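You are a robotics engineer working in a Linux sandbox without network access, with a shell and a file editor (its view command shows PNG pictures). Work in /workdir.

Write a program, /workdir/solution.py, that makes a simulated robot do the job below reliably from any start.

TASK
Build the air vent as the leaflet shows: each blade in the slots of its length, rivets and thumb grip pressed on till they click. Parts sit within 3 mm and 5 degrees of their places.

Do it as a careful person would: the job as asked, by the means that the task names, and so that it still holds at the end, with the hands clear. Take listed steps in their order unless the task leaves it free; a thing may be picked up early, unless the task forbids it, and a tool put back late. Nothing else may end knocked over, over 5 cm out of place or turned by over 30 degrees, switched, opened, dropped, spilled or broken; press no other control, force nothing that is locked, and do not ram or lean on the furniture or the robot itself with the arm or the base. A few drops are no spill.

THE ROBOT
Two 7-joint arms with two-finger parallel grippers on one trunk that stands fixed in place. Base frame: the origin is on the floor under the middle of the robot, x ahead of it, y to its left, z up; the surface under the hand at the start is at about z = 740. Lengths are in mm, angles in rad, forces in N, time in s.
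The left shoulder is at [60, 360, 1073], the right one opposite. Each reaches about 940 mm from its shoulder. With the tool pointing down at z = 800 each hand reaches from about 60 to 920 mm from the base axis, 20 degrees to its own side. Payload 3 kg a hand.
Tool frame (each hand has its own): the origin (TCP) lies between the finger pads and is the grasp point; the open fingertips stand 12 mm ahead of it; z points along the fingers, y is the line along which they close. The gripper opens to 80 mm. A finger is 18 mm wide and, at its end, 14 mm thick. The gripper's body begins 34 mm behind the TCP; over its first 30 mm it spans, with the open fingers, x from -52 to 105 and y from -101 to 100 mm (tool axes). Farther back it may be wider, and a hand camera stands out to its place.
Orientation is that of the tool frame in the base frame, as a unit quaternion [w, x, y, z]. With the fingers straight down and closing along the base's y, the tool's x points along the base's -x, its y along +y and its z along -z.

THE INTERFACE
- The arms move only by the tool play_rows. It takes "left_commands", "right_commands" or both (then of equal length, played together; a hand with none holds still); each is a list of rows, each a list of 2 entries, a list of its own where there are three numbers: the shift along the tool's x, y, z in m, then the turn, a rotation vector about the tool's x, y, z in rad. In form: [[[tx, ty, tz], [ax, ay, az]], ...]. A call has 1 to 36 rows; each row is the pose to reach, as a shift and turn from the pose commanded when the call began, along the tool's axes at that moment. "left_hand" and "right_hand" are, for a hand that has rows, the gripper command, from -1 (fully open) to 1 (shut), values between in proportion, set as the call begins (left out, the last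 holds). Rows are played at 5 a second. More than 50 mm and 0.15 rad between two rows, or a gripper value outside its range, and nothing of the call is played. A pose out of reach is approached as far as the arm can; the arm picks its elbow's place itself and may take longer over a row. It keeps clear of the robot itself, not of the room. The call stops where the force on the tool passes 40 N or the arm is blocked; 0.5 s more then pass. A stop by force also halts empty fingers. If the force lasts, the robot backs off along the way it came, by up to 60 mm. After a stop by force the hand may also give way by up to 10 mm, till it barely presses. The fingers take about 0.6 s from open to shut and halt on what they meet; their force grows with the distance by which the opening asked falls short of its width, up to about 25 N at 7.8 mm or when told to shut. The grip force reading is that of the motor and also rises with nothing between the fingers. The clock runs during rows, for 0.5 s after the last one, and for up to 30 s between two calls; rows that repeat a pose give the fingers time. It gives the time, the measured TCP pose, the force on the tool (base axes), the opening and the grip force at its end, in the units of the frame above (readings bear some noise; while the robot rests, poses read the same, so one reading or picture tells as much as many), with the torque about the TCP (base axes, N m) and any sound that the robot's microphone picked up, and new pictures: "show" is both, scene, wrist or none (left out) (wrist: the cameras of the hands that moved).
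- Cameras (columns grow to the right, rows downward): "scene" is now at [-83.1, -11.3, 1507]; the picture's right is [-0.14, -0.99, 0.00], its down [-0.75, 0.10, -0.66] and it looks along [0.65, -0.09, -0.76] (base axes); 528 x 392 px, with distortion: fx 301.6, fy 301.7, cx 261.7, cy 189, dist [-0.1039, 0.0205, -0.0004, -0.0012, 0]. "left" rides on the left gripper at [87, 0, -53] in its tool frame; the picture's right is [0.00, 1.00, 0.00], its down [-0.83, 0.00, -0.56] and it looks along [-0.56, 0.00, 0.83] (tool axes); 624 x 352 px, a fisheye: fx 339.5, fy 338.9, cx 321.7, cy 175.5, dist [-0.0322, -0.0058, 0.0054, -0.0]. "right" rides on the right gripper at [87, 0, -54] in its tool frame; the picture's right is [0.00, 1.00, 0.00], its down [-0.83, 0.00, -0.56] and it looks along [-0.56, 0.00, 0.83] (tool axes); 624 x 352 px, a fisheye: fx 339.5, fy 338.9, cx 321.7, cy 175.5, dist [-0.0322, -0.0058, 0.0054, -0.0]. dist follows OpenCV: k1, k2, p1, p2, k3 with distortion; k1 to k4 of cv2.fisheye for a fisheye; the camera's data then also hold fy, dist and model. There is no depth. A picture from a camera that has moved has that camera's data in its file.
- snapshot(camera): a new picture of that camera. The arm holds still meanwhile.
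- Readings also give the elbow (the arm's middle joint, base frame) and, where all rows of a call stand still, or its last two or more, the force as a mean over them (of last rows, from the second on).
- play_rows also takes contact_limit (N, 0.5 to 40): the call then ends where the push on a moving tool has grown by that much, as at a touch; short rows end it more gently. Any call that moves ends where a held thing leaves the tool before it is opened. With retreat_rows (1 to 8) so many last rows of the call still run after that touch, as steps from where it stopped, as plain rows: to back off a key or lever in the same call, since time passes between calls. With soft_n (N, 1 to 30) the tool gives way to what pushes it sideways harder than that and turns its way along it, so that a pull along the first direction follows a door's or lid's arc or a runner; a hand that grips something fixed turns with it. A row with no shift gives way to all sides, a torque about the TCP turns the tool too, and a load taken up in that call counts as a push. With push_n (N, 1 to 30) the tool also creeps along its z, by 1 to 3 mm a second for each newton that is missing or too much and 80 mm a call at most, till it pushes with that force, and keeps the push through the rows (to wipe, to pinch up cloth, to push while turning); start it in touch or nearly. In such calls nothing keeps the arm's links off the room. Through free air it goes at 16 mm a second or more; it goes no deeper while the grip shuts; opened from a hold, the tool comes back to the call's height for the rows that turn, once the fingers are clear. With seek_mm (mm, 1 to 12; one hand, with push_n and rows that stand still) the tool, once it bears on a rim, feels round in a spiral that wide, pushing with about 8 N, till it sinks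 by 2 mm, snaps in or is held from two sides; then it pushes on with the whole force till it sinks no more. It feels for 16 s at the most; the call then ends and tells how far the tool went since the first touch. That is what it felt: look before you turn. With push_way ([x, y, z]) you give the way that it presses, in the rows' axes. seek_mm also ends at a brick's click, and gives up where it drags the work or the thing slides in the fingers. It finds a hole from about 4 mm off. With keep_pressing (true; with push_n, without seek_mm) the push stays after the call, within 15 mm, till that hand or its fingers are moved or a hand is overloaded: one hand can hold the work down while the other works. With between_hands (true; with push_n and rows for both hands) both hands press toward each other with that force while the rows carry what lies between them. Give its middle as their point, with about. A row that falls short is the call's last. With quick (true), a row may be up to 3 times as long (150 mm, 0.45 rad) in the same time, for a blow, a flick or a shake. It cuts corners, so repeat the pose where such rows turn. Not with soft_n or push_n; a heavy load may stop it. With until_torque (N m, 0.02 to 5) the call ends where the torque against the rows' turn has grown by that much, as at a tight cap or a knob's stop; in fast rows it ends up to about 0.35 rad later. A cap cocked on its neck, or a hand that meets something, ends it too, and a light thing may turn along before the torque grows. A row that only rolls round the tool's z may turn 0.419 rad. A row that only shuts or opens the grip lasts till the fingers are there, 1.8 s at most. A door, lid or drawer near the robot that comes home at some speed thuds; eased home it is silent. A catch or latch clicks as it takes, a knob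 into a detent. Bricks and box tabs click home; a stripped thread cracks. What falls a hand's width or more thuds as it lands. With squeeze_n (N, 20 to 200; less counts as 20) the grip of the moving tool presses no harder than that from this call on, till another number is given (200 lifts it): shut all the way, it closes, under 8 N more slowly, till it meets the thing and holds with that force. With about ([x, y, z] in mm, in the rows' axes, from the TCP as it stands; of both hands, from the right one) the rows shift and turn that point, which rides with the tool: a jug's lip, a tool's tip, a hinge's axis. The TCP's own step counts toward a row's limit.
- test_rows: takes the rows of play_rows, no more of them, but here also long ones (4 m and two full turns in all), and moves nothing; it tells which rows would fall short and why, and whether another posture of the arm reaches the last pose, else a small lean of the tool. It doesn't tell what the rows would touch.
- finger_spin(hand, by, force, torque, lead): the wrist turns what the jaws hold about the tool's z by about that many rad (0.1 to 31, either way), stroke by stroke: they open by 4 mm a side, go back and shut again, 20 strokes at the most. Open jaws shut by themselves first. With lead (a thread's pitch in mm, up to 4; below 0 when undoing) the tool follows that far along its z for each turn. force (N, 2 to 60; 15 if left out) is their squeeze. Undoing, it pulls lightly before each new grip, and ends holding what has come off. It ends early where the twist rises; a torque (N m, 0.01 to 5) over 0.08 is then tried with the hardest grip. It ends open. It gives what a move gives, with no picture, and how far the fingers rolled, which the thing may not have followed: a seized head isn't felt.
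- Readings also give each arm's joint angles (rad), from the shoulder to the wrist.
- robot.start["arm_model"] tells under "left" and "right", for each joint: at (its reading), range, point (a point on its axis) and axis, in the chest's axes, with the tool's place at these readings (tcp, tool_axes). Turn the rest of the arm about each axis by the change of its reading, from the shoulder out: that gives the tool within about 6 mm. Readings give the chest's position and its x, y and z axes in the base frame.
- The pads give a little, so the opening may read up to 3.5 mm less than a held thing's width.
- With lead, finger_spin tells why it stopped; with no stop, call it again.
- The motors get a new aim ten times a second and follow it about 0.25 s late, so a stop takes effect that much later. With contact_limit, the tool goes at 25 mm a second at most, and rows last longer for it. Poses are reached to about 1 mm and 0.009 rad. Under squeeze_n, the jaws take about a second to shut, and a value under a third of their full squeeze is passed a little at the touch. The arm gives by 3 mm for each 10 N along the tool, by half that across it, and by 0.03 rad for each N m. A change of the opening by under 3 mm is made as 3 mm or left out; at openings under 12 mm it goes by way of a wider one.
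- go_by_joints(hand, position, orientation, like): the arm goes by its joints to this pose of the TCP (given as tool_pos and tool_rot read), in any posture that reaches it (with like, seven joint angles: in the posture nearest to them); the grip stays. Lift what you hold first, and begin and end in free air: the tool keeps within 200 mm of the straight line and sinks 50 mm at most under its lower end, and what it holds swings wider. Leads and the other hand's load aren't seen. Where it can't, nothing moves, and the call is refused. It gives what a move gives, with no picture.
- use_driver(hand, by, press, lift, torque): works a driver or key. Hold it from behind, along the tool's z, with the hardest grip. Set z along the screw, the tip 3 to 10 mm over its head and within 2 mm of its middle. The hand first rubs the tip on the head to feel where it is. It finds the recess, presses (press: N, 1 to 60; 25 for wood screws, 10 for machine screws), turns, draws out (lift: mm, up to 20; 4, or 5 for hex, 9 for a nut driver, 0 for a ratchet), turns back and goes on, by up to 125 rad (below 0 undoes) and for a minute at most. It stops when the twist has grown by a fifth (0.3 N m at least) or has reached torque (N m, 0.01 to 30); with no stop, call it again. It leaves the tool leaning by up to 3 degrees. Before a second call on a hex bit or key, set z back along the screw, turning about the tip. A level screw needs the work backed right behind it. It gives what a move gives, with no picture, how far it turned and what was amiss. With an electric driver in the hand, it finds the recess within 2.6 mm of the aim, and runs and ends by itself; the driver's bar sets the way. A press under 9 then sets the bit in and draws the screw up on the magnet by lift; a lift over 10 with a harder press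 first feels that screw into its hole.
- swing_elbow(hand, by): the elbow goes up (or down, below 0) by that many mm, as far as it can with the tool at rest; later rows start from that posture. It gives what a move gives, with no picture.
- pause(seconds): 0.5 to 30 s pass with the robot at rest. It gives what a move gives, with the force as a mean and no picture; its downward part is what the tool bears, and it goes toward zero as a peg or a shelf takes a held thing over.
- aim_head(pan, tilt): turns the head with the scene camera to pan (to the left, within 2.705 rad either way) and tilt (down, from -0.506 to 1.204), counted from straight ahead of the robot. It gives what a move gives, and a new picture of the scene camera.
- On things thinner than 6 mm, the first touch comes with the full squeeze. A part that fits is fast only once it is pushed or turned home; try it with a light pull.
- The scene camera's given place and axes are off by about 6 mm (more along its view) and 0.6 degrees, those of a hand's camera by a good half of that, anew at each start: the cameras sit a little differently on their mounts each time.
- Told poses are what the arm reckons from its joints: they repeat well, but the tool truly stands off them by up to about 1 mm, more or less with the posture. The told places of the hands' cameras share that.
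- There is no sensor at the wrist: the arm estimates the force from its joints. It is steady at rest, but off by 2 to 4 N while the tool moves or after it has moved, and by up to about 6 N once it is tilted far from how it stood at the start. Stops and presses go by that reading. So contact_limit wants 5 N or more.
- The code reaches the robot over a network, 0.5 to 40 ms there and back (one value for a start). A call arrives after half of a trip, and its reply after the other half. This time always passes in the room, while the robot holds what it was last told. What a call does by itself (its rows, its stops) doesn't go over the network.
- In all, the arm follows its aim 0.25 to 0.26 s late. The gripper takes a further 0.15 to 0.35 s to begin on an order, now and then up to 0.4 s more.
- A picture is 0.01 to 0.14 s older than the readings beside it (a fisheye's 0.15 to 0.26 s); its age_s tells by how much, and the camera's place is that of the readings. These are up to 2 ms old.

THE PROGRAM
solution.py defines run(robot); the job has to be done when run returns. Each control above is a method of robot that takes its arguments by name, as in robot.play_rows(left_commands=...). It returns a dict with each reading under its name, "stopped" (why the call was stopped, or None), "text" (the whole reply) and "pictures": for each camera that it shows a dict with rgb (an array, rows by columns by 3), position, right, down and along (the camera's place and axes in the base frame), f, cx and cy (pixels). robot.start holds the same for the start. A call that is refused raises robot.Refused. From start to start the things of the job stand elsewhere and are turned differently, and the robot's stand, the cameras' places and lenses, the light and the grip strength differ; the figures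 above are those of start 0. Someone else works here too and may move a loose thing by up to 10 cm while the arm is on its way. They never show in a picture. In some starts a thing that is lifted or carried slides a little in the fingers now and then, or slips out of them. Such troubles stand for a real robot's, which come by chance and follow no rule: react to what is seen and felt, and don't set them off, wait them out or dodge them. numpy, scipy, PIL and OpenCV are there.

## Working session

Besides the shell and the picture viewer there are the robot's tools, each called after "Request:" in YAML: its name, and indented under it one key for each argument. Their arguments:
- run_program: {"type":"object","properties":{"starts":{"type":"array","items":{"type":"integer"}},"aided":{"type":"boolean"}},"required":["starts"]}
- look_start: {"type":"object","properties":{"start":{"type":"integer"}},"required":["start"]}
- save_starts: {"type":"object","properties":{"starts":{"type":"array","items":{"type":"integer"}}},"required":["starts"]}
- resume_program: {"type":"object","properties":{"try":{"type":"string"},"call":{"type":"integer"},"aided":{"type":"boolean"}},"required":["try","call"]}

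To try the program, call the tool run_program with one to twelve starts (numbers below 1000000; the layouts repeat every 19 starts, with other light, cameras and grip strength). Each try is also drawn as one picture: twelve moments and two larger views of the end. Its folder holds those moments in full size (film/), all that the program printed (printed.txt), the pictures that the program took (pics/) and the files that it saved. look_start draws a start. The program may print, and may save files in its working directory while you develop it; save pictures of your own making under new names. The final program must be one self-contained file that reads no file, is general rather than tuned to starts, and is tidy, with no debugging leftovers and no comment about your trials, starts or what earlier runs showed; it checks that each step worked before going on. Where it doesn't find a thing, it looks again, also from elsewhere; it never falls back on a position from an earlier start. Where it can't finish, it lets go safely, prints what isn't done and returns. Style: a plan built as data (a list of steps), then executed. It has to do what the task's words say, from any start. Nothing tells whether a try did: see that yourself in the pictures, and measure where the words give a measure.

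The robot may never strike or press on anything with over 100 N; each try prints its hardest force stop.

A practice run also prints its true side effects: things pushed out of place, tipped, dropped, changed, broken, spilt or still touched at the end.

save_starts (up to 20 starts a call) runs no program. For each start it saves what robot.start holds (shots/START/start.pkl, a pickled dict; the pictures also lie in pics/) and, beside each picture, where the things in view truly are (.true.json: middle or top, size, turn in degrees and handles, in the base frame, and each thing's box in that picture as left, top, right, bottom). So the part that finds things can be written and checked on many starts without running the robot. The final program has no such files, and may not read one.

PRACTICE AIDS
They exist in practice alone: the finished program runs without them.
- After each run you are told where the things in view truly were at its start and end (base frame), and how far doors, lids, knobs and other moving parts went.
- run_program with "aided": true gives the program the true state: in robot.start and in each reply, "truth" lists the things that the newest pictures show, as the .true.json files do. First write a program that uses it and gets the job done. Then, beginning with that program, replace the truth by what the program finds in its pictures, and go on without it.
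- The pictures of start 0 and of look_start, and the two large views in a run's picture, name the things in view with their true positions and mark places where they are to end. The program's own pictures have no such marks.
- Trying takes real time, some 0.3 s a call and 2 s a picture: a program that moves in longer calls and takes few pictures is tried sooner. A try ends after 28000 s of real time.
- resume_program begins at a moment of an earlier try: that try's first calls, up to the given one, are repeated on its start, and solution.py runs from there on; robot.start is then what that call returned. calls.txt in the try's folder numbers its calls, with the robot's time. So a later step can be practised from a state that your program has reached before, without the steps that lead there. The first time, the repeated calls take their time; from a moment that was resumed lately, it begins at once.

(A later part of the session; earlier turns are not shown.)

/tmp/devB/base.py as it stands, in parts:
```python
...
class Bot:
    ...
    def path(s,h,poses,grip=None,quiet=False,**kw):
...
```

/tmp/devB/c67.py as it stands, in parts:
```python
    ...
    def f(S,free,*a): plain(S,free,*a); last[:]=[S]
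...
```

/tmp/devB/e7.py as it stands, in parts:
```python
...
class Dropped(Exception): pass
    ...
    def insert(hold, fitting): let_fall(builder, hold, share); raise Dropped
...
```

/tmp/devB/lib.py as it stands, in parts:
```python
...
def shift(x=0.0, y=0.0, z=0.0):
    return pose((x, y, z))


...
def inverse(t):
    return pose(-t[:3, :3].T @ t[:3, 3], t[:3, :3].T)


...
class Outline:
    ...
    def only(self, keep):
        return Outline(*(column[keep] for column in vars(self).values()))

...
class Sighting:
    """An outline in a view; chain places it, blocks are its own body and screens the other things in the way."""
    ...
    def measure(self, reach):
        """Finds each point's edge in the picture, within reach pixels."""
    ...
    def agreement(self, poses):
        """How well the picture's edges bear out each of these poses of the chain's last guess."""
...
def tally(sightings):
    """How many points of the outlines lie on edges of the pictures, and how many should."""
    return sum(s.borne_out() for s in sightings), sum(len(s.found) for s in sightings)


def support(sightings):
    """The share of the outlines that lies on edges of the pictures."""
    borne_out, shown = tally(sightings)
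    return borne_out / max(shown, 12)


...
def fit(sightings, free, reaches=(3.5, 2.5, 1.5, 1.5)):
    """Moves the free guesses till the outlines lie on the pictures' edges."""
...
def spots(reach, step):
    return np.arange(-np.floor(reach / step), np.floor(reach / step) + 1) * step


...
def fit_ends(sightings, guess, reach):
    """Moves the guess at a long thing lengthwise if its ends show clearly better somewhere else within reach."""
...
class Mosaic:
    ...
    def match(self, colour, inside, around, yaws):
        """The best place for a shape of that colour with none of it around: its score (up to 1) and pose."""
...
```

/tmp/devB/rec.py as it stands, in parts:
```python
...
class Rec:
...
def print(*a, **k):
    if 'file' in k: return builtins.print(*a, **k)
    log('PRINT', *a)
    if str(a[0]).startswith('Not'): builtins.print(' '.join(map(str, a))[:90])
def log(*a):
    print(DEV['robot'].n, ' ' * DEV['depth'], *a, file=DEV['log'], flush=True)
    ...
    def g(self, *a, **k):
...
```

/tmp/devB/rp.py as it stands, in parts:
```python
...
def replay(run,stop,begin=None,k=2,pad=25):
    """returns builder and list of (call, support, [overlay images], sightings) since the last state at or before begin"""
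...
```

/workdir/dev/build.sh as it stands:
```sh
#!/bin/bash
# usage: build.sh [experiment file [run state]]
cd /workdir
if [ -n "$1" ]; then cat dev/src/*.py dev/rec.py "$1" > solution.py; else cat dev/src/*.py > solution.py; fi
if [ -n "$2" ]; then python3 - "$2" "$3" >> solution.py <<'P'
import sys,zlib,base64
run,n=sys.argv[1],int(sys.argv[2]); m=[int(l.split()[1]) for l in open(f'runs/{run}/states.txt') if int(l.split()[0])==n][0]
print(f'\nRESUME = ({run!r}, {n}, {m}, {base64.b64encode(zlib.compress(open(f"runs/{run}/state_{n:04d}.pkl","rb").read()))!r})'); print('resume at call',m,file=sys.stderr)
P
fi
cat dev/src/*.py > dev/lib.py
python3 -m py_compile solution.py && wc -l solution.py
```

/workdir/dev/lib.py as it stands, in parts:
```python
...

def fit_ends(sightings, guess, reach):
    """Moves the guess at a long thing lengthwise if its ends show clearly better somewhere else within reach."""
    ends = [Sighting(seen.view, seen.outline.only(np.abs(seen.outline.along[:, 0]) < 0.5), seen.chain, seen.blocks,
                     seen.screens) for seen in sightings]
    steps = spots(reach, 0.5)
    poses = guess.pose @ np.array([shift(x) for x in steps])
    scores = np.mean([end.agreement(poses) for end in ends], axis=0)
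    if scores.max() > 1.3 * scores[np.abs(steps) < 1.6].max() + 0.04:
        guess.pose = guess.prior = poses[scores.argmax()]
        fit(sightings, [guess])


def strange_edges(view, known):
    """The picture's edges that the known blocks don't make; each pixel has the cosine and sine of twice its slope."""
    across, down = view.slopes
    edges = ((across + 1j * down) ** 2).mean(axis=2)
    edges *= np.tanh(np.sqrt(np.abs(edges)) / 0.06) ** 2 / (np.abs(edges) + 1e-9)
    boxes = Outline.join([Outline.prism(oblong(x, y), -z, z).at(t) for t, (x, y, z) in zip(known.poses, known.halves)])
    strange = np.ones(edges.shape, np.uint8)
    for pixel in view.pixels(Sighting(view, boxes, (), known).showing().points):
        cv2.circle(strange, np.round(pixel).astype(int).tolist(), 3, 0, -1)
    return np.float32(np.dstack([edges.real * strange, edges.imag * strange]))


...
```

```bash
cd /workdir && cat dev/c73.py; cat dev/rp.py; cat dev/rec.py; cat dev/e0.py; cat dev/tr.sh; cat dev/ed.py
```

```text
from c67 import *
import c68
plain=lib.fit_ends; note=[]
def ends_tally(S):
    E=[Sighting(s.view,s.outline.only(np.abs(s.outline.along[:,0])<0.5),s.chain,s.blocks,s.screens) for s in S]
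    for e in E: e.measure(1.5)
    return E,tally(E)
def fe(S,g,reach):
    p=g.pose; E,e0=ends_tally(S); t0=tally(S); a0=np.mean([e.agreement(p[None]) for e in E]); plain(S,g,reach)
    if g.pose is not p:
        E,e1=ends_tally(S); t1=tally(S); a1=np.mean([e.agreement(g.pose[None]) for e in E])
        note.append('jump %.1f ends %d/%d -> %d/%d all %d/%d -> %d/%d agr %.2f -> %.2f'%((inverse(p)@g.pose)[0,3],*e0,*e1,*t0,*t1,a0,a1))
lib.fit_ends=fe
def each(b,v,S,r):
    if note: print(r['run'],r['c'],r['kind'][:9],'L'*r['low']+'F'*r['first'],*note,round(r['local'][0,3],1),flush=True)
    note.clear()
for a in sys.argv[1:]:
    run,_,cs=a.partition(':'); I=insertions(run)
    gauges(run,[max(n for n,_,_ in I if n<int(c)) for c in cs.split(',')] if cs else [n for n,_,_ in I][:10],each)
"""replay a recorded run from a saved state with the present library; capture sightings at each support() call"""
from dv import *
import io
class Stop(BaseException): pass
class Replay:
    class Refused(Exception): pass
    def __init__(s,run,n,stop):
        s.cs=calls(run); s.start=s.cs[0][2]; s.n=n; s.stop=stop
        l=open(f'/workdir/runs/{run}/log.txt').readline().split(); s.off=int(l[0]) if l[1]=='BEGIN' else 0
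    def __getattr__(s,name):
        def call(**kw):
            if s.n>=s.stop or s.n+1-s.off>=len(s.cs): raise Stop()
            s.n+=1; n,k,rep=s.cs[s.n-s.off]
            if n!=name: print('DIVERGED at',s.n,name,'recorded',n); raise Stop()
            if isinstance(rep,str): raise s.Refused(rep)
            return rep
        return call
def fixtures(robot):
    kinds = [FRAME, RAIL, RIVET, GRIP, RACK, STAND, LEAFLET, *BLADES.values()]
    return {'robot': robot, **{f'k{i}': k for i, k in enumerate(kinds)}, **{f'g{i}.{j}': g for i, k in enumerate(kinds) for j, g in enumerate(k.grasps)},
            **{f'f{i}': f for i, f in enumerate(FITTINGS)}, **{c.__name__: c for c in (Builder, Bench, Eyes, Hand, Arm, Thing, Guess, Blocks, Grasp, Ears)}}
def state(run,n,robot):
    class Loader(pickle.Unpickler):
        def persistent_load(s,k): return fixtures(robot)[k]
    b,i=Loader(open(f'/workdir/runs/{run}/state_{n:04d}.pkl','rb')).load()
    for h in b.bench.hands: h.__dict__.setdefault('setbacks',[]); h.__dict__.setdefault('dead_ends',[]); h.__dict__.setdefault('bound_for',None)
    b.robot=robot; b.bench.__dict__.setdefault('ears',Ears())
    for h in b.bench.hands: h.ears=b.bench.ears
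    return b,i
def replay(run,stop,begin=None,k=2,pad=25):
    """returns builder and list of (call, support, [overlay images], sightings) since the last state at or before begin"""
    ns=sorted(int(f[-8:-4]) for f in glob.glob(f'/workdir/runs/{run}/state_*.pkl')); ns=[n for n in ns if n<=(stop-1 if begin is None else begin)]
    robot=Replay(run,ns[-1] if ns else 0,stop); got=[]; plain=lib.support
    def sup(S):
        v=plain(S); vs=list({id(s.view):s.view for s in S}.values())
        got.append((robot.n,v,[overlay([s for s in S if s.view is w],k,pad=pad) for w in vs],S)); return v
    lib.support=sup
    try:
        if ns: b,i=state(run,ns[-1],robot); plan=PLAN[4+i:]
        else: b=Builder(robot); plan=PLAN
        for t,a,args in plan: carry_out(b,a,args)
    except Stop: pass
    lib.support=plain
    return b,got
def show(ims,f='pics/a.png',h=420,width=1600):
    ims=[cv2.resize(i,None,fx=min(h/i.shape[0],width/2/i.shape[1]),fy=min(h/i.shape[0],width/2/i.shape[1]),interpolation=cv2.INTER_AREA) for i in ims]
    rows=[[]]
    for i in ims:
        if sum(j.shape[1]+4 for j in rows[-1])+i.shape[1]>width: rows.append([])
        rows[-1].append(i)
    W=max(sum(j.shape[1]+4 for j in r) for r in rows); out=[]
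    for r in rows:
        o=np.zeros((max(j.shape[0] for j in r)+4,W,3),np.uint8); x=0
        for j in r: o[:j.shape[0],x:x+j.shape[1]]=j; x+=j.shape[1]+4
        out.append(o)
    save(np.vstack(out),'/workdir/'+f)
def readings(run,a,b,side):
    r=Replay(run,0,0)
    for i in range(a,b+1):
        n,kw,rep=r.cs[i-r.off]
        if isinstance(rep,dict) and f'{side}_width' in rep: print(i,n[:5],kw.get(f'{side}_hand',''),len(kw.get(f'{side}_commands',[])),rep[f'{side}_tool_pos'],rep[f'{side}_width'],rep[f'{side}_gripper_force'],rep[f'{side}_ft_force'],rep['time_s'])
def fits(run,stop,begin=None):
    """builder and list of (sightings, free) of each fit"""
    out=[]; plain=lib.fit
    def f(S,free,*a): plain(S,free,*a); out.append((S,free))
    lib.fit=f
    try: b,_=replay(run,stop,begin,k=1)
    finally: lib.fit=plain
    return b,out
def zoom(S,P,half=(25,25),k=8,g=0.65):
    v=S[0].view; im=overlay(S,k,crop=False,g=g)[::-1,::-1]; c=v.pixels(np.asarray(P,float))
    im=cv2.copyMakeBorder(im,*[100*k]*4,cv2.BORDER_CONSTANT); x,y=(int(c[i]+100-half[i])*k for i in (0,1))
    return im[y:y+2*half[1]*k,x:x+2*half[0]*k][::-1,::-1]


# ---- development wrapper
import pickle, time, sys, os, traceback, io, zlib, base64
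np.set_printoptions(suppress=True, precision=2, linewidth=200)
class Rec:
    def __init__(s, robot, n=0):
        s.r = robot; s.start = robot.start; s.Refused = robot.Refused; s.f = open('calls.pkl', 'wb'); s.n = n; s.last = s.read = robot.start; s.refused = 0; s.readn = n
        pickle.dump(('start', {}, s.slim(robot.start)), s.f)
    def slim(s, rep):
        rep = dict(rep)
        if rep.get('pictures'):
            rep['pictures'] = {k: {**p, 'rgb': cv2.imencode('.png', np.asarray(p['rgb']), [cv2.IMWRITE_PNG_COMPRESSION, 1])[1]} for k, p in rep['pictures'].items()}
        return rep
    def __getattr__(s, name):
        def call(**kw):
            s.n += 1
            if s.f.tell() > 30e6: s.f = open(f'calls.pkl.{s.n:04d}', 'wb')
            try: rep = getattr(s.r, name)(**kw)
            except s.Refused as e:
                pickle.dump((name, kw, str(e)), s.f); s.f.flush(); log('REFUSED', name, e); s.refused += 1; raise
            pickle.dump((name, kw, s.slim(rep)), s.f); s.f.flush(); s.last = rep
            if 'left_width' in rep: s.read = rep; s.readn = s.n - s.refused
            more = extra(rep['text']) if name != 'snapshot' else []
            if more: log('>>', name, ' | '.join(m[:110] for m in more), [rep[h + '_ft_force'] for h in ('left', 'right')])
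            return rep
        return call
def extra(text):
    return [l for l in text.split('head pan, tilt')[-1].split('\n')[1:] if l.strip() and not l.startswith('stops so far')]
DEV = dict(robot=None, log=None, depth=0)
import builtins
def print(*a, **k):
    if 'file' in k: return builtins.print(*a, **k)
    log('PRINT', *a)
    if str(a[0]).startswith('Not'): builtins.print(' '.join(map(str, a))[:90])
def log(*a):
    print(DEV['robot'].n, ' ' * DEV['depth'], *a, file=DEV['log'], flush=True)
def brief(x):
    if isinstance(x, Thing): return x.kind.name + '@' + brief(x.pose)
    if isinstance(x, Hand): return x.side
    if isinstance(x, Fitting): return x.name
    if isinstance(x, Hold): return f'{x.hand.side} cost {x.cost:.1f} w{x.grasp.width} {brief(x.tool)} tilt {np.arccos(np.clip(-x.tool[2, 2], -1, 1)):.2f}'
    if isinstance(x, np.ndarray) and x.shape == (4, 4): return f'({x[0,3]:.1f},{x[1,3]:.1f},{x[2,3]:.1f} {np.degrees(heading(x[:3,0])):.1f})'
    if isinstance(x, (float, np.floating)): return f'{x:.2f}'
    if isinstance(x, (bool, np.bool_, int, str)): return str(x)
    return ''
def traced(cls, name, after=None):
    f = getattr(cls, name)
    def g(self, *a, **k):
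        if not after: log(name, *[brief(x) for x in a])
        DEV['depth'] += 1
        try: r = f(self, *a, **k)
        except Trouble as e:
            if not hasattr(e, 'told'): e.told = 1; log('TROUBLE in', name, e)
            raise
        finally: DEV['depth'] -= 1
        if after: log(name, after(self, r, *a, **k))
        return r
    setattr(cls, name, g)
SUP = []
def instrument():
    global support
    plain = support
    def support(s):
        v = plain(s); SUP.append(f'{v:.2f}/{sum(len(x.found) for x in s)}'); return v
    def sups():
        out = ' '.join(SUP); SUP.clear(); return out
    def slip(h): return (lambda d: np.r_[d[:3, 3], 1e3 * Rotation.from_matrix(h.load.local[:3, :3] @ h.grasp.tool[:3, :3]).as_rotvec()].round(1))(h.load.local - inverse(h.grasp.tool))
    for n in ('settle', 'drag', 'pick', 'hand_over', 'put_down', 'insert', 'slide', 'tamp', 'recover'): traced(Builder, n)
    traced(Eyes, 'locate')
    traced(Builder, 'check_built', lambda s, r, v: sups())
    traced(Eyes, 'rummage', lambda s, r, t, v: f'{r} {brief(t)} tilt {np.degrees(np.arccos(np.clip(t.pose[2, 2], -1, 1))):.0f} {sups()}')
    traced(Eyes, 'spot', lambda s, r, t, *a: f'{r} {brief(t)} {sups()}')
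    traced(Eyes, 'calibrate', lambda s, r, h, v: f'{h.side} {sups()} {h.mount.offset() * [1, 1, 1, 1e3, 1e3, 1e3]}')
    traced(Eyes, 'gauge_load', lambda s, r, h, v: f'{brief(r)} slip {slip(h)} {sups()}')
    traced(Eyes, 'gauge_seat', lambda s, r, h, w, *a: f'{len(w)} {brief(r)} slip {slip(h)} {sups()}')
    traced(Hand, 'press', lambda s, r: f'{s.ears.clicked} {s.pose[:3, 3]} {s.force}')
    traced(Eyes, 'misfit', lambda s, r, p, seat, hs: f'{r:.2f} {(step_between(seat, p.local) * [1, 1, 1, 1e3, 1e3, 1e3]).round(1)} {sups()}')
    traced(Eyes, 'survey', lambda s, r: '; '.join(brief(t) for t in s.bench.things) + str(s.bench.ends))
    traced(Eyes, 'sort_blades', lambda s, r: str([t.kind.name.split()[1] for t in s.bench.things if 'mm' in t.kind.name]))
    traced(Builder, 'lower', lambda s, r, h, g, f: f'{(step_between(g, h.pose) * [1, 1, 1, 1e3, 1e3, 1e3]).round(1)} force {h.force} width {h.opening}')
    advance = Builder.advance
    def saving(self, f):
        r = DEV['robot']
        with open(f'state_{r.n:04d}.pkl', 'wb') as out: Saver(out).dump((self, FITTINGS.index(f)))
        with open('states.txt', 'a') as out: print(r.n, r.readn, mark(r.read), file=out)
        return advance(self, f)
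    Builder.advance = saving
CLASSES = (Builder, Bench, Eyes, Hand, Arm, Thing, Guess, Blocks, Grasp, Ears)
def fixtures():
    kinds = [FRAME, RAIL, RIVET, GRIP, RACK, STAND, LEAFLET, *BLADES.values()]
    return {'robot': DEV['robot'], **{f'k{i}': k for i, k in enumerate(kinds)}, **{f'g{i}.{j}': g for i, k in enumerate(kinds) for j, g in enumerate(k.grasps)},
            **{f'f{i}': f for i, f in enumerate(FITTINGS)}, **{c.__name__: c for c in CLASSES}}
class Saver(pickle.Pickler):
    def __init__(s, f): super().__init__(f); s.ids = {id(v): k for k, v in fixtures().items()}
    def persistent_id(s, o): return s.ids.get(id(o))
class Loader(pickle.Unpickler):
    def persistent_load(s, k): return fixtures()[k]
def mark(rep): return str([rep.get(k) for k in ('left_tool_pos', 'right_tool_pos', 'left_joint angles', 'right_joint angles')]).replace(' ', '')
RESUME = None
plain_run = run
def run(robot):
    global Builder, PLAN
    DEV['log'] = open('log.txt', 'w'); DEV['robot'] = robot = Rec(robot, RESUME[2] if RESUME else 0); instrument(); t0 = time.time()
    log('BEGIN', RESUME and RESUME[:3], mark(robot.start))
    try:
        if RESUME:
            builder, k = Loader(io.BytesIO(zlib.decompress(base64.b64decode(RESUME[3])))).load()
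            for h in builder.bench.hands: h.__dict__.setdefault('dead_ends', [])
            PLAN = PLAN[4 + k:]; plain = Builder; Builder = lambda r: builder; Builder.__dict__.update(finish=plain.finish, recover=plain.recover)
        plain_run(robot)
    except Exception:
        log(traceback.format_exc()); raise
    finally:
        log('END real', round(time.time() - t0), 'cpu', round(time.process_time()), 'sim', robot.last.get('time_s'))

#!/bin/bash
# tr.sh prefix : troubles of the runs
for d in /workdir/runs/$1_*; do echo "== $(basename $d) $(tail -1 $d/log.txt | cut -c1-60)"; grep -E 'PRINT Trouble|REFUSED|Traceback|Error|left the fingers|>> .*(thud|blocked|passed|over 40|slid|left the)| tamp | slide | drag ' $d/log.txt | sed -e 's/  */ /g; s/PRINT Trouble: //' | cut -c1-${2:-120} | awk '{k=$0; sub(/^[0-9]+ /,"",k); if(k==p){n++} else {if(n)print "   x"n+1; n=0; print; p=k}} END{if(n)print "   x"n+1}'; done
import glob
def sub(a,b,n=1):
    fs=[f for f in sorted(glob.glob('/workdir/dev/src/*.py'))+['/workdir/dev/rec.py'] if a in open(f).read()]
    assert len(fs)==1,(fs,a)
    s=open(fs[0]).read(); assert n==0 or s.count(a)==n,(s.count(a),a); open(fs[0],'w').write(s.replace(a,b))
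def cut(a,z,b):
    """replace from a up to (not including) z"""
    fs=[f for f in sorted(glob.glob('/workdir/dev/src/*.py')) if a in open(f).read()]
    assert len(fs)==1,(fs,a)
    s=open(fs[0]).read(); assert s.count(a)==1,a; i=s.index(a); j=s.index(z,i+1) if z else len(s); open(fs[0],'w').write(s[:i]+b+s[j:])
```

```bash
cd /workdir/dev && cat c67.py | head -60; cat > c74.py <<'E'
from rp import *
import re
plain=lib.fit_ends; cur={}
def ends_tally(S):
    E=[Sighting(s.view,s.outline.only(np.abs(s.outline.along[:,0])<0.5),s.chain,s.blocks,s.screens) for s in S]
    for e in E: e.measure(1.5)
    return tally(E)
def fe(S,g,reach):
    p=g.pose; e0=ends_tally(S); t0=tally(S); plain(S,g,reach); cur['n']=cur.get('n',0)+1
    if g.pose is not p:
        e1=ends_tally(S); t1=tally(S)
        print(cur['run'],cur['s'],len(S),'size %.0f reach %.0f jump %.1f ends %d/%d -> %d/%d all %d/%d -> %d/%d'%(S[0].outline.points[:,0].max(),reach,(inverse(p)@g.pose)[0,3],*e0,*e1,*t0,*t1),flush=True)
lib.fit_ends=fe
for run in sys.argv[1:]:
    ns=sorted(int(f[-8:-4]) for f in glob.glob(f'/workdir/runs/{run}/state_*.pkl'))
    L=open(f'/workdir/runs/{run}/log.txt').read().split('\n')
    want=[int(l.split()[0]) for l in L if re.match(r'\d+ +(locate|pick) .*(rail|blade)',l)]
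    for a,b in zip(ns,ns[1:]):
        if a in want:
            cur.update(run=run,s=a); replay(run,b,a,k=1)
print(cur['n'])
E
(timeout 560 python3 c74.py $(ls ../runs | grep ^033_ | head -6) > /tmp/a.txt 2>&1 &  timeout 560 python3 c74.py $(ls ../runs | grep ^033_ | tail -6) > /tmp/b.txt 2>&1; wait); cat /tmp/a.txt /tmp/b.txt | grep -v DIVERGED | head -60
```

```text
"""c67.py tag part parts runs-glob... : all recorded gauges through the present library"""
from rp import *
import re,time
def insertions(run):
    out=[]
    for l in open(f'/workdir/runs/{run}/log.txt'):
        w=l.split()
        if len(w)<2 or not w[0].isdigit(): continue
        if w[1]=='insert': out.append((int(w[0]),w[2],[]))
        elif w[1]=='gauge_seat' and out: out[-1][2].append((int(w[0]),int(w[2]),'g'))
        elif w[1:4]==['TROUBLE','in','gauge_seat'] and out: out[-1][2].append((int(w[0]),2,'g'))
        elif w[1]=='lower' and out: out[-1][2].append((int(w[0]),0,'l'))
    return out
def gauges(run,only=None,each=None):
    robot=Replay(run,0,10**6); res=[]; plain=lib.fit; last=[]
    def f(S,free,*a): plain(S,free,*a); last[:]=[S]
    lib.fit=f
    for n,side,steps in insertions(run):
        if only and n not in only: continue
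        b,i=state(run,n,robot); bench=b.bench; h=bench.hands[side=='right']; part=h.load
        fitting=[f for f,p in b.built.items() if not p][0]; anchor=b.built[fitting.on] if fitting.on else bench.frame
        first=True; low=False
        for c,k,what in steps:
            if what=='l': low=True; continue
            robot.n=c-2*k
            for x in bench.hands: x.note(robot.cs[robot.n+1-robot.off][2])
            views=b.eyes.look_with(h,bench.other(h) if k==2 else None); t=time.process_time()
            try: seat=b.eyes.gauge_seat(h,views,anchor,first,NUDGE if first or low else 0.8)@fitting.seat
            except Trouble as e: res.append(dict(run=run,n=n,c=c,kind=part.kind.name,trouble=str(e))); break
            t=time.process_time()-t; S=last[0]
            goal=min((seat@tw@inverse(part.local) for tw in part.kind.twins),key=lambda tool:apart(tool,h.pose)[1])
            res.append(dict(run=run,n=n,c=c,kind=part.kind.name,low=low,first=first,goal=goal,seat=seat,local=part.local,pose=h.pose,t=t,
                            tal=[(float(s.borne_out()),len(s.found)) for s in S],off=views[-1].tool.offset()))
            if each: each(b,views,S,res[-1])
            first=False
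    lib.fit=plain
    return res
if __name__=='__main__':
    tag,part,parts=sys.argv[1],int(sys.argv[2]),int(sys.argv[3])
    runs=sorted(d.split('/')[-1] for g in sys.argv[4:] for d in glob.glob(f'/workdir/runs/{g}*'))[part::parts]
    for run in runs: pickle.dump(gauges(run),open(f'/tmp/g_{tag}_{run}.pkl','wb'))
Trouble: the keeper rail is not where it was.
Trouble: the keeper rail is not where it was.
033_start196 335 2 size 83 reach 36 jump -26.3 ends 0/67 -> 28/67 all 140/509 -> 196/470
104
033_start204 340 2 size 83 reach 36 jump -6.2 ends 10/84 -> 16/84 all 166/640 -> 189/640
Trouble: the keeper rail is not where it was.
033_start204 351 2 size 83 reach 36 jump 10.3 ends 17/84 -> 67/84 all 305/558 -> 463/558
100
```

```bash
cd /workdir && python3 - <<'E'
import sys; sys.path.insert(0,'/workdir/dev'); from ed import *
cut('def fit_ends(', 'def strange_edges', '''def fit_ends(sightings, guess, reach):
    """Moves the guess at a long thing lengthwise if its ends show clearly better somewhere else within reach."""
    ends = [Sighting(seen.view, seen.outline.only(np.abs(seen.outline.along[:, 0]) < 0.5), seen.chain, seen.blocks,
                     seen.screens) for seen in sightings]

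    def share_of_ends():
        for end in ends:
            end.measure(1.5)
        return support(ends)

    steps = spots(reach, 0.5)
    poses = guess.pose @ np.array([shift(x) for x in steps])
    scores = np.mean([end.agreement(poses) for end in ends], axis=0)
    if scores.max() > 1.3 * scores[np.abs(steps) < 1.6].max() + 0.04:
        before, share = (guess.pose, guess.prior), share_of_ends()
        guess.pose = guess.prior = poses[scores.argmax()]
        fit(sightings, [guess])
        if share_of_ends() < share + 0.25:
            guess.pose, guess.prior = before
            fit(sightings, [guess], (1.5,))


''')
E
dev/build.sh dev/e0.py && cd dev && timeout 500 python3 c73.py 031_start184:137,166 033_start194 | head; timeout 200 python3 c74.py 033_start204 | grep -v DIVERGED; cd .. ; dev/build.sh dev/e0.py 033_start194 575
```

```text
2566 solution.py
031_start184 143 black 169  jump -0.0 ends 20/42 -> 20/42 all 219/346 -> 218/345 agr 0.23 -> 0.23 -16.8
031_start184 166 black 169 F jump -8.4 ends 4/47 -> 36/47 all 218/377 -> 257/378 agr 0.10 -> 0.53 -16.8
033_start204 340 2 size 83 reach 36 jump -0.0 ends 10/84 -> 10/84 all 166/640 -> 156/640
Trouble: the keeper rail is not where it was.
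033_start204 351 2 size 83 reach 36 jump 10.3 ends 17/84 -> 67/84 all 305/558 -> 463/558
22
2568 solution.pyresume at call 574
```

Request:
resume_program:
  try: "033_start194"
  call: 574

```text
start 194: the program ran to its end; ended at 1492 s after 222 calls; force stops 1, the hardest at 98 N; side effects: none; picture: runs/034_start194/film.png
truly, at the start (base frame, mm): vent frame middle [577.0, 116.0, 750.0], turned 142.0 degrees; black vent blade middle [584.0, 376.0, 758.0], turned -102.0 degrees; black vent blade middle [508.0, 393.0, 758.0], turned -102.0 degrees; black vent blade middle [635.0, 365.0, 758.0], turned -102.0 degrees; silver vent blade middle [559.0, 382.0, 760.0], turned -102.0 degrees; black vent blade middle [482.0, 398.0, 758.0], turned -102.0 degrees; black vent blade middle [610.0, 371.0, 758.0], turned -102.0 degrees; black vent blade middle [533.0, 387.0, 758.0], turned -102.0 degrees; keeper rail middle [577.0, -102.0, 744.0], turned -47.0 degrees; keeper rail middle [344.0, -100.0, 744.0], turned -26.0 degrees; push rivet middle [635.0, -292.0, 746.0], turned -127.0 degrees; push rivet middle [676.0, -81.0, 746.0], turned 162.0 degrees; push rivet middle [519.0, -210.0, 746.0], turned -71.0 degrees; push rivet middle [780.0, -238.0, 746.0], turned -111.0 degrees; red thumb grip middle [458.0, -73.0, 746.0], turned 143.0 degrees; rivet stand middle [620.0, -220.0, 750.0], turned -90.0 degrees
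truly, at the end (base frame, mm): vent frame middle [569.0, 107.0, 750.0], turned 142.0 degrees; black vent blade middle [605.0, 154.0, 752.0], turned -38.0 degrees; black vent blade middle [594.0, 138.0, 752.0], turned -38.0 degrees; black vent blade middle [581.0, 123.0, 752.0], turned -38.0 degrees; silver vent blade middle [569.0, 107.0, 754.0], turned -38.0 degrees; black vent blade middle [557.0, 91.0, 752.0], turned -38.0 degrees; black vent blade middle [544.0, 75.0, 752.0], turned -38.0 degrees; black vent blade middle [532.0, 60.0, 752.0], turned -38.0 degrees; keeper rail middle [632.0, 57.0, 759.0], turned -27.0 degrees; keeper rail middle [505.0, 157.0, 759.0], turned -50.0 degrees; push rivet middle [448.0, 108.0, 761.0], turned -88.0 degrees; push rivet middle [667.0, 124.0, 761.0], turned 66.0 degrees; push rivet middle [598.0, -10.0, 761.0], turned -69.0 degrees; push rivet middle [563.0, 206.0, 761.0], turned -58.0 degrees; red thumb grip middle [569.0, 107.0, 763.0], turned 142.0 degrees
```

```bash
cd /workdir && dev/tr.sh 034 200; grep -n -i -B12 -A6 -E '>>.*(40 N|force on|stopped)' runs/034_start194/log.txt | cut -c1-220 | head -80
```

```text
== 034_start194 796  END real 528 cpu 112 sim 1492.5
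744 REFUSED go_by_joints it found no way there; nothing moved
747 >> go_by_joints stopped (right hand): the force on the tool passed its limit at 98 N (the readings are from after the stop); t [[-1.1, -2.5, -1.8], [-3.2, 0.9, 1.6]]
747 the right hand was stopped: stopped (right hand): the force on the tool passed its limit at 98 N (the readings are from after the stop); the commanded pose is now the measured one.
794 REFUSED go_by_joints it found no way there; nothing moved
1-574  BEGIN ('033_start194', 575, 574) [[599.8,-10.2,823.6],[498.7,-109.4,903.5],[0.363,0.667,0.251,1.808,-0.232,0.675,-0.771],[0.265,0.138,0.401,2.519,1.253,0.01,-1.388]]
2-574  locate rivet@(360.4,-200.1,756.9 0.0)
3-581   spot True rivet@(359.9,-201.4,759.0 -6.8) 0.35/148 0.26/184 0.94/95
4-581  pick left cost 0.1 w13 (359.9,-201.4,768.6 68.2) tilt 0.00 rivet@(359.9,-201.4,759.0 -6.8)
5-586   spot True rivet@(359.8,-200.4,759.0 3.9) 0.98/71
6-591  insert left cost 0.1 w13 (670.6,122.4,778.6 138.0) tilt 0.00 rivet at the narrow end of the first keeper rail
7-597    spot True frame@(570.9,106.3,754.0 141.9) 0.75/500
8-597   gauge_seat 2 (634.1,56.9,758.0 -116.8) slip [ 0.3 -0.2  0.2  1.2 33.5 -0. ] 0.83/90
9-597   check_built 0.85/286
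10-603    spot True frame@(571.6,106.2,754.0 141.8) 0.72/450
11-603   gauge_seat 2 (633.9,56.7,757.8 -116.8) slip [ 0.1 -0.1  0.3  0.6 23.3 -0. ] 0.51/86 0.51/86
12-603   check_built 0.85/286
13:605    >> play_rows stopped in row 33 (left hand): the force on the tool changed by as much as was asked; the commanded pose now l [[-3.1, -2.6, 0.4], [-2.1, 2.0, 2.2]]
14-606     >> play_rows heard: snap [[-9.2, -0.3, 15.3], [-2.0, 1.9, 2.0]]
15-607    press True [667.4 123.9 777.9] [-3.  -3.   1.7]
16-607   lower [-0.2 -0.6 -0.8  0.   3.6 -1.9] force [-3.  -3.   1.7] width 11.3
17-615   settle rivet@(667.5,123.7,768.0 -41.7) rivet at the narrow end of the first keeper rail 
18-615     spot True frame@(569.7,106.0,754.0 141.8) 0.69/484
19-615    misfit 0.34 [-0.2  0.1  0.2 -2.8 -0.9  0. ] 0.95/57
--
24-621  pick right cost 4.1 w5.4 (630.7,-299.6,754.1 -126.7) tilt 0.00 rivet@(639.9,-287.4,746.5 143.3)
25-624   spot True rivet@(640.5,-286.7,746.5 143.3) 0.97/98
26-629  hand_over right cost 0.0 w5.4 (410.0,-250.0,805.0 -90.0) tilt 0.79 left cost 0.0 w13 (0.0,0.0,9.6 180.0) tilt 0.00
27-633   gauge_load (410.2,-233.2,809.8 -90.3) slip [-0.3 -0.   0.3  0.  -0.  -0. ] 0.93/42
28-636   gauge_load (410.3,-233.1,809.9 -90.3) slip [ -0.4  -0.    0.3  -0.  -29.7   0.1] 0.91/100
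29-643  insert left cost 0.1 w13 (448.6,107.1,778.6 85.5) tilt 0.00 rivet at the wide end of the second keeper rail
30-650    spot True frame@(569.6,107.2,754.0 141.7) 0.82/522
31-650   gauge_seat 2 (505.3,157.6,757.7 -139.7) slip [-0.7 -0.1  0.1  0.1 27.2 -0. ] 0.86/93
32-650   check_built 0.94/430
33-656    spot True frame@(569.6,107.2,754.0 141.7) 0.79/512
34-656   gauge_seat 2 (505.4,157.8,757.8 -139.7) slip [-0.8 -0.1  0.1  0.4 30.5 -0. ] 0.69/86 0.69/86
35-656   check_built 0.84/458
36:658    >> play_rows stopped in row 33 (left hand): the force on the tool changed by as much as was asked; the commanded pose now l [[-1.5, -1.7, 0.7], [-2.5, 3.0, 0.2]]
37-660     >> play_rows heard: snap [[-7.5, 0.7, 25.6], [-2.5, 3.0, 0.1]]
38-661    press True [448.1 109.4 777. ] [-0.2 -1.7 -0.9]
39-661   lower [-0.7  0.2 -0.  -1.   3.5  1.4] force [-0.2 -1.7 -0.9] width 11.7
40-669   settle rivet@(448.0,108.3,767.4 -94.8) rivet at the wide end of the second keeper rail 
41-669     spot True frame@(569.2,107.2,754.0 141.4) 0.82/496
42-669    misfit 0.91 [ 0.1 -0.1  0.9  2.2 -0.  -0. ] 0.92/63
--
47-676  pick right cost 4.1 w5.4 (776.9,-246.3,754.1 -110.8) tilt 0.00 rivet@(782.3,-232.0,746.5 159.2)
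48-680   spot True rivet@(783.0,-231.2,746.5 159.2) 0.94/98
49-685  hand_over right cost 0.0 w5.4 (410.0,-250.0,805.0 -90.0) tilt 0.79 left cost 0.0 w13 (0.0,0.0,9.6 180.0) tilt 0.00
50-689   gauge_load (409.9,-232.5,809.9 -90.3) slip [-0.2  0.   0.4  0.  -2.5  0. ] 0.96/42
51-692   gauge_load (410.1,-232.2,810.3 -90.3) slip [ -0.6  -0.    0.4   0.  -27.5  -0.1] 0.92/100
52-699  insert left cost 0.0 w13 (563.6,206.4,778.6 115.1) tilt 0.00 rivet at the narrow end of the second keeper rail
53-707    spot True frame@(569.4,106.5,754.0 141.6) 0.74/414
54-707   gauge_seat 2 (505.4,157.3,757.8 -139.7) slip [-0.4 -0.   0.7 -0.  19.  -0. ] 0.84/118
55-707   check_built 
56-713    spot True frame@(569.9,106.2,754.0 141.6) 0.75/341
57-713   gauge_seat 2 (505.7,157.0,757.7 -139.7) slip [-0.8 -0.1  1.   0.5 -0.2  0. ] 0.67/117 0.67/117
58-713   check_built 
59:715    >> play_rows stopped in row 31 (left hand): the force on the tool changed by as much as was asked; the commanded pose now l [[-2.2, -2.5, 1.9], [-1.7, 4.2, 2.1]]
60-716     >> play_rows heard: snap [[-6.7, -0.6, 16.7], [-1.7, 4.1, 2.1]]
61-717    press True [562.3 206.6 777.9] [-1.2 -2.7  0.4]
62-717   lower [ 0.  -0.5 -0.2  3.7  0.9 -2. ] force [-1.2 -2.7  0.4] width 11.5
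63-725   settle rivet@(562.7,205.7,767.3 -64.6) rivet at the narrow end of the second keeper rail 
64-725     spot True frame@(569.2,106.4,754.0 141.9) 0.77/395
65-725    misfit 0.60 [-0.   0.   0.6  0.9  0.2 -0. ] 0.79/78
66-725    check_built 
67-725  PRINT Done: put in the rivet at the narrow end of the second keeper rail.
68-725  locate thumb grip@(458.5,-74.0,746.5 150.0)
69-735   spot True thumb grip@(458.7,-73.4,746.5 142.9) 0.69/534 0.69/534 0.58/344 0.29/728 0.68/434 0.58/344 0.29/728
70-735  pick right cost 5.8 w26 (458.7,-73.4,756.9 -127.1) tilt 0.42 thumb grip@(458.7,-73.4,746.5 142.9)
71-738   spot True thumb grip@(458.6,-74.1,746.5 143.4) 0.77/210
72-743  hand_over right cost 0.0 w26 (460.0,-100.0,835.0 -90.0) tilt 1.00 left cost 0.0 w13 (0.0,0.0,13.1 180.0) tilt 0.00
73-744   REFUSED go_by_joints it found no way there; nothing moved
74:747   >> go_by_joints stopped (right hand): the force on the tool passed its limit at 98 N (the readings are from after the stop); t [[-1.1, -2.5, -1.8], [-3.2, 0.9, 1.6]]
75-747   TROUBLE in hand_over the right hand was stopped: stopped (right hand): the force on the tool passed its limit at 98 N (the readings are from after the stop); the commanded pose is now the measured one
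76-747  PRINT Trouble: the right hand was stopped: stopped (right hand): the force on the tool passed its limit at 98 N (the readings are from after the stop); the commanded pose is now the measured one.
77-747  recover
78-750  hand_over right cost 0.0 w26 (460.0,-100.0,835.0 -115.8) tilt 1.00 left cost 0.0 w13 (0.0,0.0,13.1 180.0) tilt 0.00
79-758   gauge_load (462.9,-93.7,826.9 -25.6) slip [ -1.1  -0.    0.1   0.9 -37.5  -0.3] 0.98/55
80-761   gauge_load (462.5,-92.9,827.6 -25.6) slip [ -1.7   0.    0.2   0.7 -32.3  -0.2] 0.98/144
81-768  insert left cost 0.1 w13 (569.2,106.4,777.1 141.9) tilt 0.00 thumb grip
82-775    spot True frame@(568.2,107.0,754.0 141.8) 0.79/587
83-775   gauge_seat 2 (568.1,107.8,751.6 141.8) slip [-0.8 -0.1  0.1  0.1 20.5  0. ] 0.88/141
84-775   check_built 
85-781    spot True frame@(568.1,107.1,754.0 141.9) 0.82/608
86-781   gauge_seat 2 (568.1,107.8,751.3 141.9) slip [-0.5 -0.1 -0.2  0.4 28.1 -0.5] 0.77/130 0.77/130
```

```bash
cd /workdir && cat dev/src/50_hand.py dev/src/60_bench.py
```

```text
# ---------------------------------------------------------------- the hands

STILL = [[0.0, 0.0, 0.0], [0.0, 0.0, 0.0]]
WIDE_OPEN = 80.0
GIVE = 0.4  # mm by which the arm yields to each newton


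class Ears:
    """clicked: something has clicked home since this was last cleared, and has not popped out again."""
    clicked = False

    def note(self, reply):
        for sound in re.findall('snap|click|pop', reply.get('heard') or ''):
            self.clicked = sound != 'pop'


class Hand:
    """One arm with its gripper and camera. aim is the pose last asked for; load and grasp tell what it holds."""

    def __init__(self, robot, side, ears):
        start = robot.start
        self.robot, self.side, self.ears = robot, side, ears
        self.arm = Arm(start['arm_model'][side], pose(start['chest position'], np.array(start['chest axes']).T))
        self.load = self.grasp = None
        self.bound_for, self.setbacks, self.dead_ends = None, [], []
        self.note(start)
        self.aim = self.pose
        self.told_mount = inverse(self.pose) @ self.told_camera(start['pictures'][side])
        self.mount = Guess(self.told_mount, (3, 3, 3, 0.005, 0.005, 0.005))

    @staticmethod
    def told_camera(picture):
        return pose(picture['position'], squared_up(np.array([picture[way] for way in ('right', 'down', 'along')]).T))

    def note(self, reply):
        w, x, y, z = reply[f'{self.side}_tool_rot']
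        self.pose = pose(reply[f'{self.side}_tool_pos'], Rotation.from_quat([x, y, z, w]).as_matrix())
        self.joints = np.array(reply[f'{self.side}_joint angles'])
        self.opening = reply[f'{self.side}_width']
        self.force = np.array(reply[f'{self.side}_ft_force'])
        self.stopped = reply['stopped']
        self.ears.note(reply)

    def grips(self, width):
        """Whether the shut fingers stand as they do on a thing of that width."""
        return max(1.0, width - 4) < self.opening < width + 1.5

    def check_load(self):
        if self.load and not self.grips(self.grasp.width):
            self.aim = self.pose
            raise Trouble(f'the {self.load.kind.name} is no longer held')

    def strain(self, joints):
        """A cost for postures that are far from the easy one, or like those in which something went wrong."""
        return (0.03 * np.abs(joints - EASY_POSTURE).sum(axis=1) + np.maximum(np.abs(joints[:, 4]) - 1.5, 0)
                + sum(1.5 * (np.abs(joints - setback).max(axis=1) < 0.3) for setback in self.setbacks))

    def barred(self, joints):
        """Whether the posture is much like one to which no way was found."""
        return any(np.abs(joints - dead_end).max() < 0.1 for dead_end in self.dead_ends)

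    def blocks(self):
        """The hand with what it holds, in the tool's frame."""
        blocks = hand_blocks(self.opening)
        return Blocks.join([blocks, self.load.kind.blocks.at(self.load.local)]) if self.load else blocks

    def links(self):
        links = self.arm.links(self.joints[None])
        return Blocks(links.poses[0], links.halves, links.radii)

    def body(self):
        """The whole arm as it stands."""
        return Blocks.join([self.blocks().at(self.pose), self.links()])

    def play(self, poses, **options):
        """Goes through the poses; tells whether it got to the end."""
        for first in range(0, len(poses), 36):
            batch = poses[first:first + 36]
            steps = [step_between(self.aim, goal) for goal in batch]
            rows = [[(step[:3] / 1000).tolist(), step[3:].tolist()] for step in steps]
            self.note(self.robot.play_rows(**{f'{self.side}_commands': rows}, **options))
            self.check_load()
            distance, angle = apart(self.pose, batch[-1])
            if self.stopped or distance > 14 or angle > 0.1:
                on_line = "row's line" in (self.stopped or '')
                self.aim = nearest_on(self.aim, batch[-1], self.pose) if on_line else self.pose
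                return False
            self.aim = batch[-1]
        return True

    def move(self, goal, speed=40):
        if not self.play(between(self.aim, goal, speed / 5, 0.06)):
            raise Trouble(f'the {self.side} hand was stopped: {self.stopped or "out of reach"}')

    def feel(self, goal, speed=4.0, limit=6):
        """Creeps toward the goal; tells whether it met something on the way."""
        return not self.play(between(self.aim, goal, speed / 5, speed / 500), contact_limit=limit)

    def creep(self, goal, speed=10.0):
        """Goes to the goal gently, where nothing should be in the way; a touch counts once it is felt twice."""
        if self.feel(goal, speed) and self.feel(goal, min(speed, 5), 8):
            raise Trouble(f'the {self.side} hand met something unforeseen')

    def push(self, force, rows=1, **options):
        """Pushes straight down with that force; the push stays till ease_off."""
        self.note(self.robot.play_rows(**{f'{self.side}_commands': [STILL] * rows}, push_n=force,
                                       push_way=(-self.pose[2, :3]).tolist(), **options))
        self.aim = pose(-GIVE * self.force) @ self.pose
        self.check_load()

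    def ease_off(self):
        self.swing(self.pose, self.joints)

    def press(self):
        """Pushes down, harder each time, till something clicks, and eases off."""
        for force in (16, 24, 30):
            if not self.ears.clicked:
                self.push(force, rows=8)
        self.ease_off()

    def fingers(self, opening):
        command = float(np.clip(1 - 2 * opening / WIDE_OPEN, -1, 1))
        self.note(self.robot.play_rows(**{f'{self.side}_commands': [STILL], f'{self.side}_hand': command}))
        if self.stopped:
            self.aim = self.pose

    def wait(self, seconds):
        self.note(self.robot.pause(seconds=seconds))

    def swing(self, goal, joints):
        """Goes to the goal by a straight way of the joints, in pieces that the arm takes."""
        tools = self.arm.chain(np.linspace(self.joints, joints, int(np.abs(joints - self.joints).max() / 0.06) + 2))[0]
        places = tools[:, :3, 3]
        if (self.load and np.abs(joints - self.joints).max() > 2.2 or bulge(places) > 150
                or places[:, 2].min() < places[[0, -1], 2].min() - 35):
            halfway = (self.joints + joints) / 2
            self.swing(self.arm.chain(halfway[None])[0][0], halfway)
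            return self.swing(goal, joints)
        x, y, z, w = Rotation.from_matrix(goal[:3, :3]).as_quat().tolist()
        try:
            self.note(self.robot.go_by_joints(hand=self.side, position=goal[:3, 3].tolist(), orientation=[w, x, y, z],
                                              like=joints.tolist()))
            self.aim = self.pose if self.stopped else goal
            arrived = not self.stopped
        except self.robot.Refused:
            stops = [self.aim, *tools[1:-1], goal]
            arrived = self.play([step for a, b in itertools.pairwise(stops) for step in between(a, b, 25, 0.12)])
        self.check_load()
        if not arrived:
            raise Trouble(f'the {self.side} hand was stopped: {self.stopped or "out of reach"}')

    def look(self, others):
        """A view from where the hand stands, once it is at rest; others are the blocks of the other arm."""
        self.wait(0.8)
        picture = self.robot.snapshot(camera=self.side)['pictures'][self.side]
        tool = self.told_camera(picture) @ inverse(self.told_mount)
        return View(picture, tool, self.mount, Blocks.join([finger_blocks(self.opening).grown(0.7).at(tool), *others]))


# ---------------------------------------------------------------- the bench

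TRAVEL_GAP = 14.0  # between an arm on its way and anything else
HOVER = 45.0       # the last stretch to a grasp, which is gone straight and slowly

# Shifts that may lead out of a tight place: toward the shoulder, aside and up.
WAYS_OUT = ((0, 0, 35), (90, 0, 20), (60, 0, 100), (130, 0, 200), (0, 0, 300),
            (40, 55, 15), (40, -55, 15), (-15, 65, 15), (-15, -65, 15))


def walls(back, left):
    return Blocks.of(((-200, -1500, TABLE - 60), (1500, 1500, TABLE)), ((back, -1500, TABLE), (back + 99, 1500, 1900)),
                     ((150, left, TABLE), (1500, left + 99, 1900)))


class Bench:
    """What is known of the table and the things on it, and the arms' ways among them."""

    def __init__(self, robot):
        self.ears = Ears()
        self.hands = [Hand(robot, side, self.ears) for side in ('left', 'right')]
        self.room = walls(1500, 1500)
        self.ends = (np.array([160, -1100]), np.array([1300, 900]))
        self.clutter = []
        self.things = []

    def other(self, hand):
        return self.hands[1 - self.hands.index(hand)]

    @property
    def free_hands(self):
        return [hand for hand in self.hands if not hand.load]

    def all(self, kind):
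        return [thing for thing in self.things if thing.kind is kind]

    @property
    def frame(self):
        return self.all(FRAME)[0]

    def family(self, thing):
        """The thing and what rides on it."""
        return [thing, *(child for child in self.things if child.base is thing)]

    def lying(self, leave=()):
        """The blocks of everything on the table."""
        return [*self.clutter, *(thing.blocks.grown(4 if thing.kind is LEAFLET else 0) for thing in self.things
                                 if thing not in leave and thing.base not in self.hands)]

    def obstacles(self, leave=()):
        return Blocks.join([self.room, *self.lying(leave)])

    def gaps(self, hand, joints, tools, more=()):
        """How clear the arm is of the things, the other arm and more blocks in these postures."""
        moving = Blocks.join([hand.blocks().at(tools), hand.arm.links(joints)])
        return moving.gap(Blocks.join([self.obstacles(), self.other(hand).body().grown(3), *more]))

    def way_is_clear(self, hand, start, end):
        """Whether the straight way of the joints is clear; near its ends it may be as close to things as they are."""
        length = np.abs(end - start).max()
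        shares = np.linspace(0, 1, int(length / 0.03) + 3)
        joints = start + shares[:, None] * (end - start)
        tools = hand.arm.chain(joints)[0]
        if bulge(tools[:, :3, 3]) > 200:
            return False
        gaps = self.gaps(hand, joints, tools)
        widening = 40 * min(length, 1) * shares
        needed = np.minimum(gaps[0] + widening, gaps[-1] + widening[::-1]) - 1
        return bool(gaps[-1] > 2 and np.all(gaps >= np.minimum(TRAVEL_GAP, needed)))

    def route(self, hand, goal, joints):
        """Stops (pose, joints) on a clear way to the goal."""
        if self.way_is_clear(hand, hand.joints, joints):
            return [(goal, joints)]
        if self.gaps(hand, joints[None], goal[None])[0] < 2:
            return None
        exits = np.array([pose(carry(turn(Z, heading(hand.arm.shoulder - end[:3, 3])), way)) @ end
                          for end in (hand.pose, goal) for way in WAYS_OUT])
        stops = np.array([*exits, self.parking(hand),
                          *(tool_pose((x, y * hand.arm.shoulder[1], z), 0)
                            for x, y, z in ((450, 0.5, 880), (480, 0.7, 1020), (520, 0.2, 980)))])
        postures, room = hand.arm.solve(stops)
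        nearby, reached = hand.arm.follow(exits, np.repeat([hand.joints, joints], len(WAYS_OUT), axis=0), rounds=12)
        nodes = [(hand.pose, hand.joints), *zip(stops[room > 0], postures[room > 0]),
                 *zip(exits[reached], nearby[reached]), (goal, joints)]
        queue, visited = [(0.0, (0,))], set()
        while queue:
            length, path = heapq.heappop(queue)
            last = path[-1]
            if last in visited or len(path) > 1 and not self.way_is_clear(hand, nodes[path[-2]][1], nodes[last][1]):
                continue
            if last == len(nodes) - 1:
                return [nodes[k] for k in path[1:]]
            visited.add(last)
            for k, (_, posture) in enumerate(nodes):
                heapq.heappush(queue, (length + 0.2 + np.linalg.norm((posture - nodes[last][1])[:6]), (*path, k)))
        return None

    def travel(self, hand, goal, joints=None, patient=True):
        """Takes the hand to the goal; if patient, the other arm first gets out of the way where it has to."""
        if joints is None:
            (joints,), (room,) = hand.arm.solve([goal])
            if room < 0:
                raise Trouble(f'a pose is out of reach of the {hand.side} arm')
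        hand.bound_for = joints
        stops = self.route(hand, goal, joints)
        if stops is None and patient and not self.other(hand).load:
            self.park(self.other(hand), patient=False)
            stops = self.route(hand, goal, joints)
        if stops is None:
            hand.dead_ends.append(joints)
            raise Trouble(f'the {hand.side} arm has no clear way')
        for stop in stops:
            hand.swing(*stop)

    @staticmethod
    def parking(hand):
        return tool_pose((430, hand.arm.shoulder[1], 1220), 0)

    def parked(self, hand):
        return apart(hand.pose, self.parking(hand))[0] < 10

    def park(self, hand, patient=True):
        if not hand.load and not self.parked(hand):
            self.travel(hand, self.parking(hand), patient=patient)

    def approach(self, hand, tool, joints):
        """Takes the hand over the tool pose, with the other arm clear of the way down."""
        above = lifted(tool, HOVER)
        arm = Blocks.join([hand.blocks().at(above), hand.arm.links(joints[None])])
        if min(arm.at(shift(z=-down)).gap(self.other(hand).body()).min() for down in (0, HOVER)) < 25:
            self.park(self.other(hand))
        self.travel(hand, above, joints)
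```

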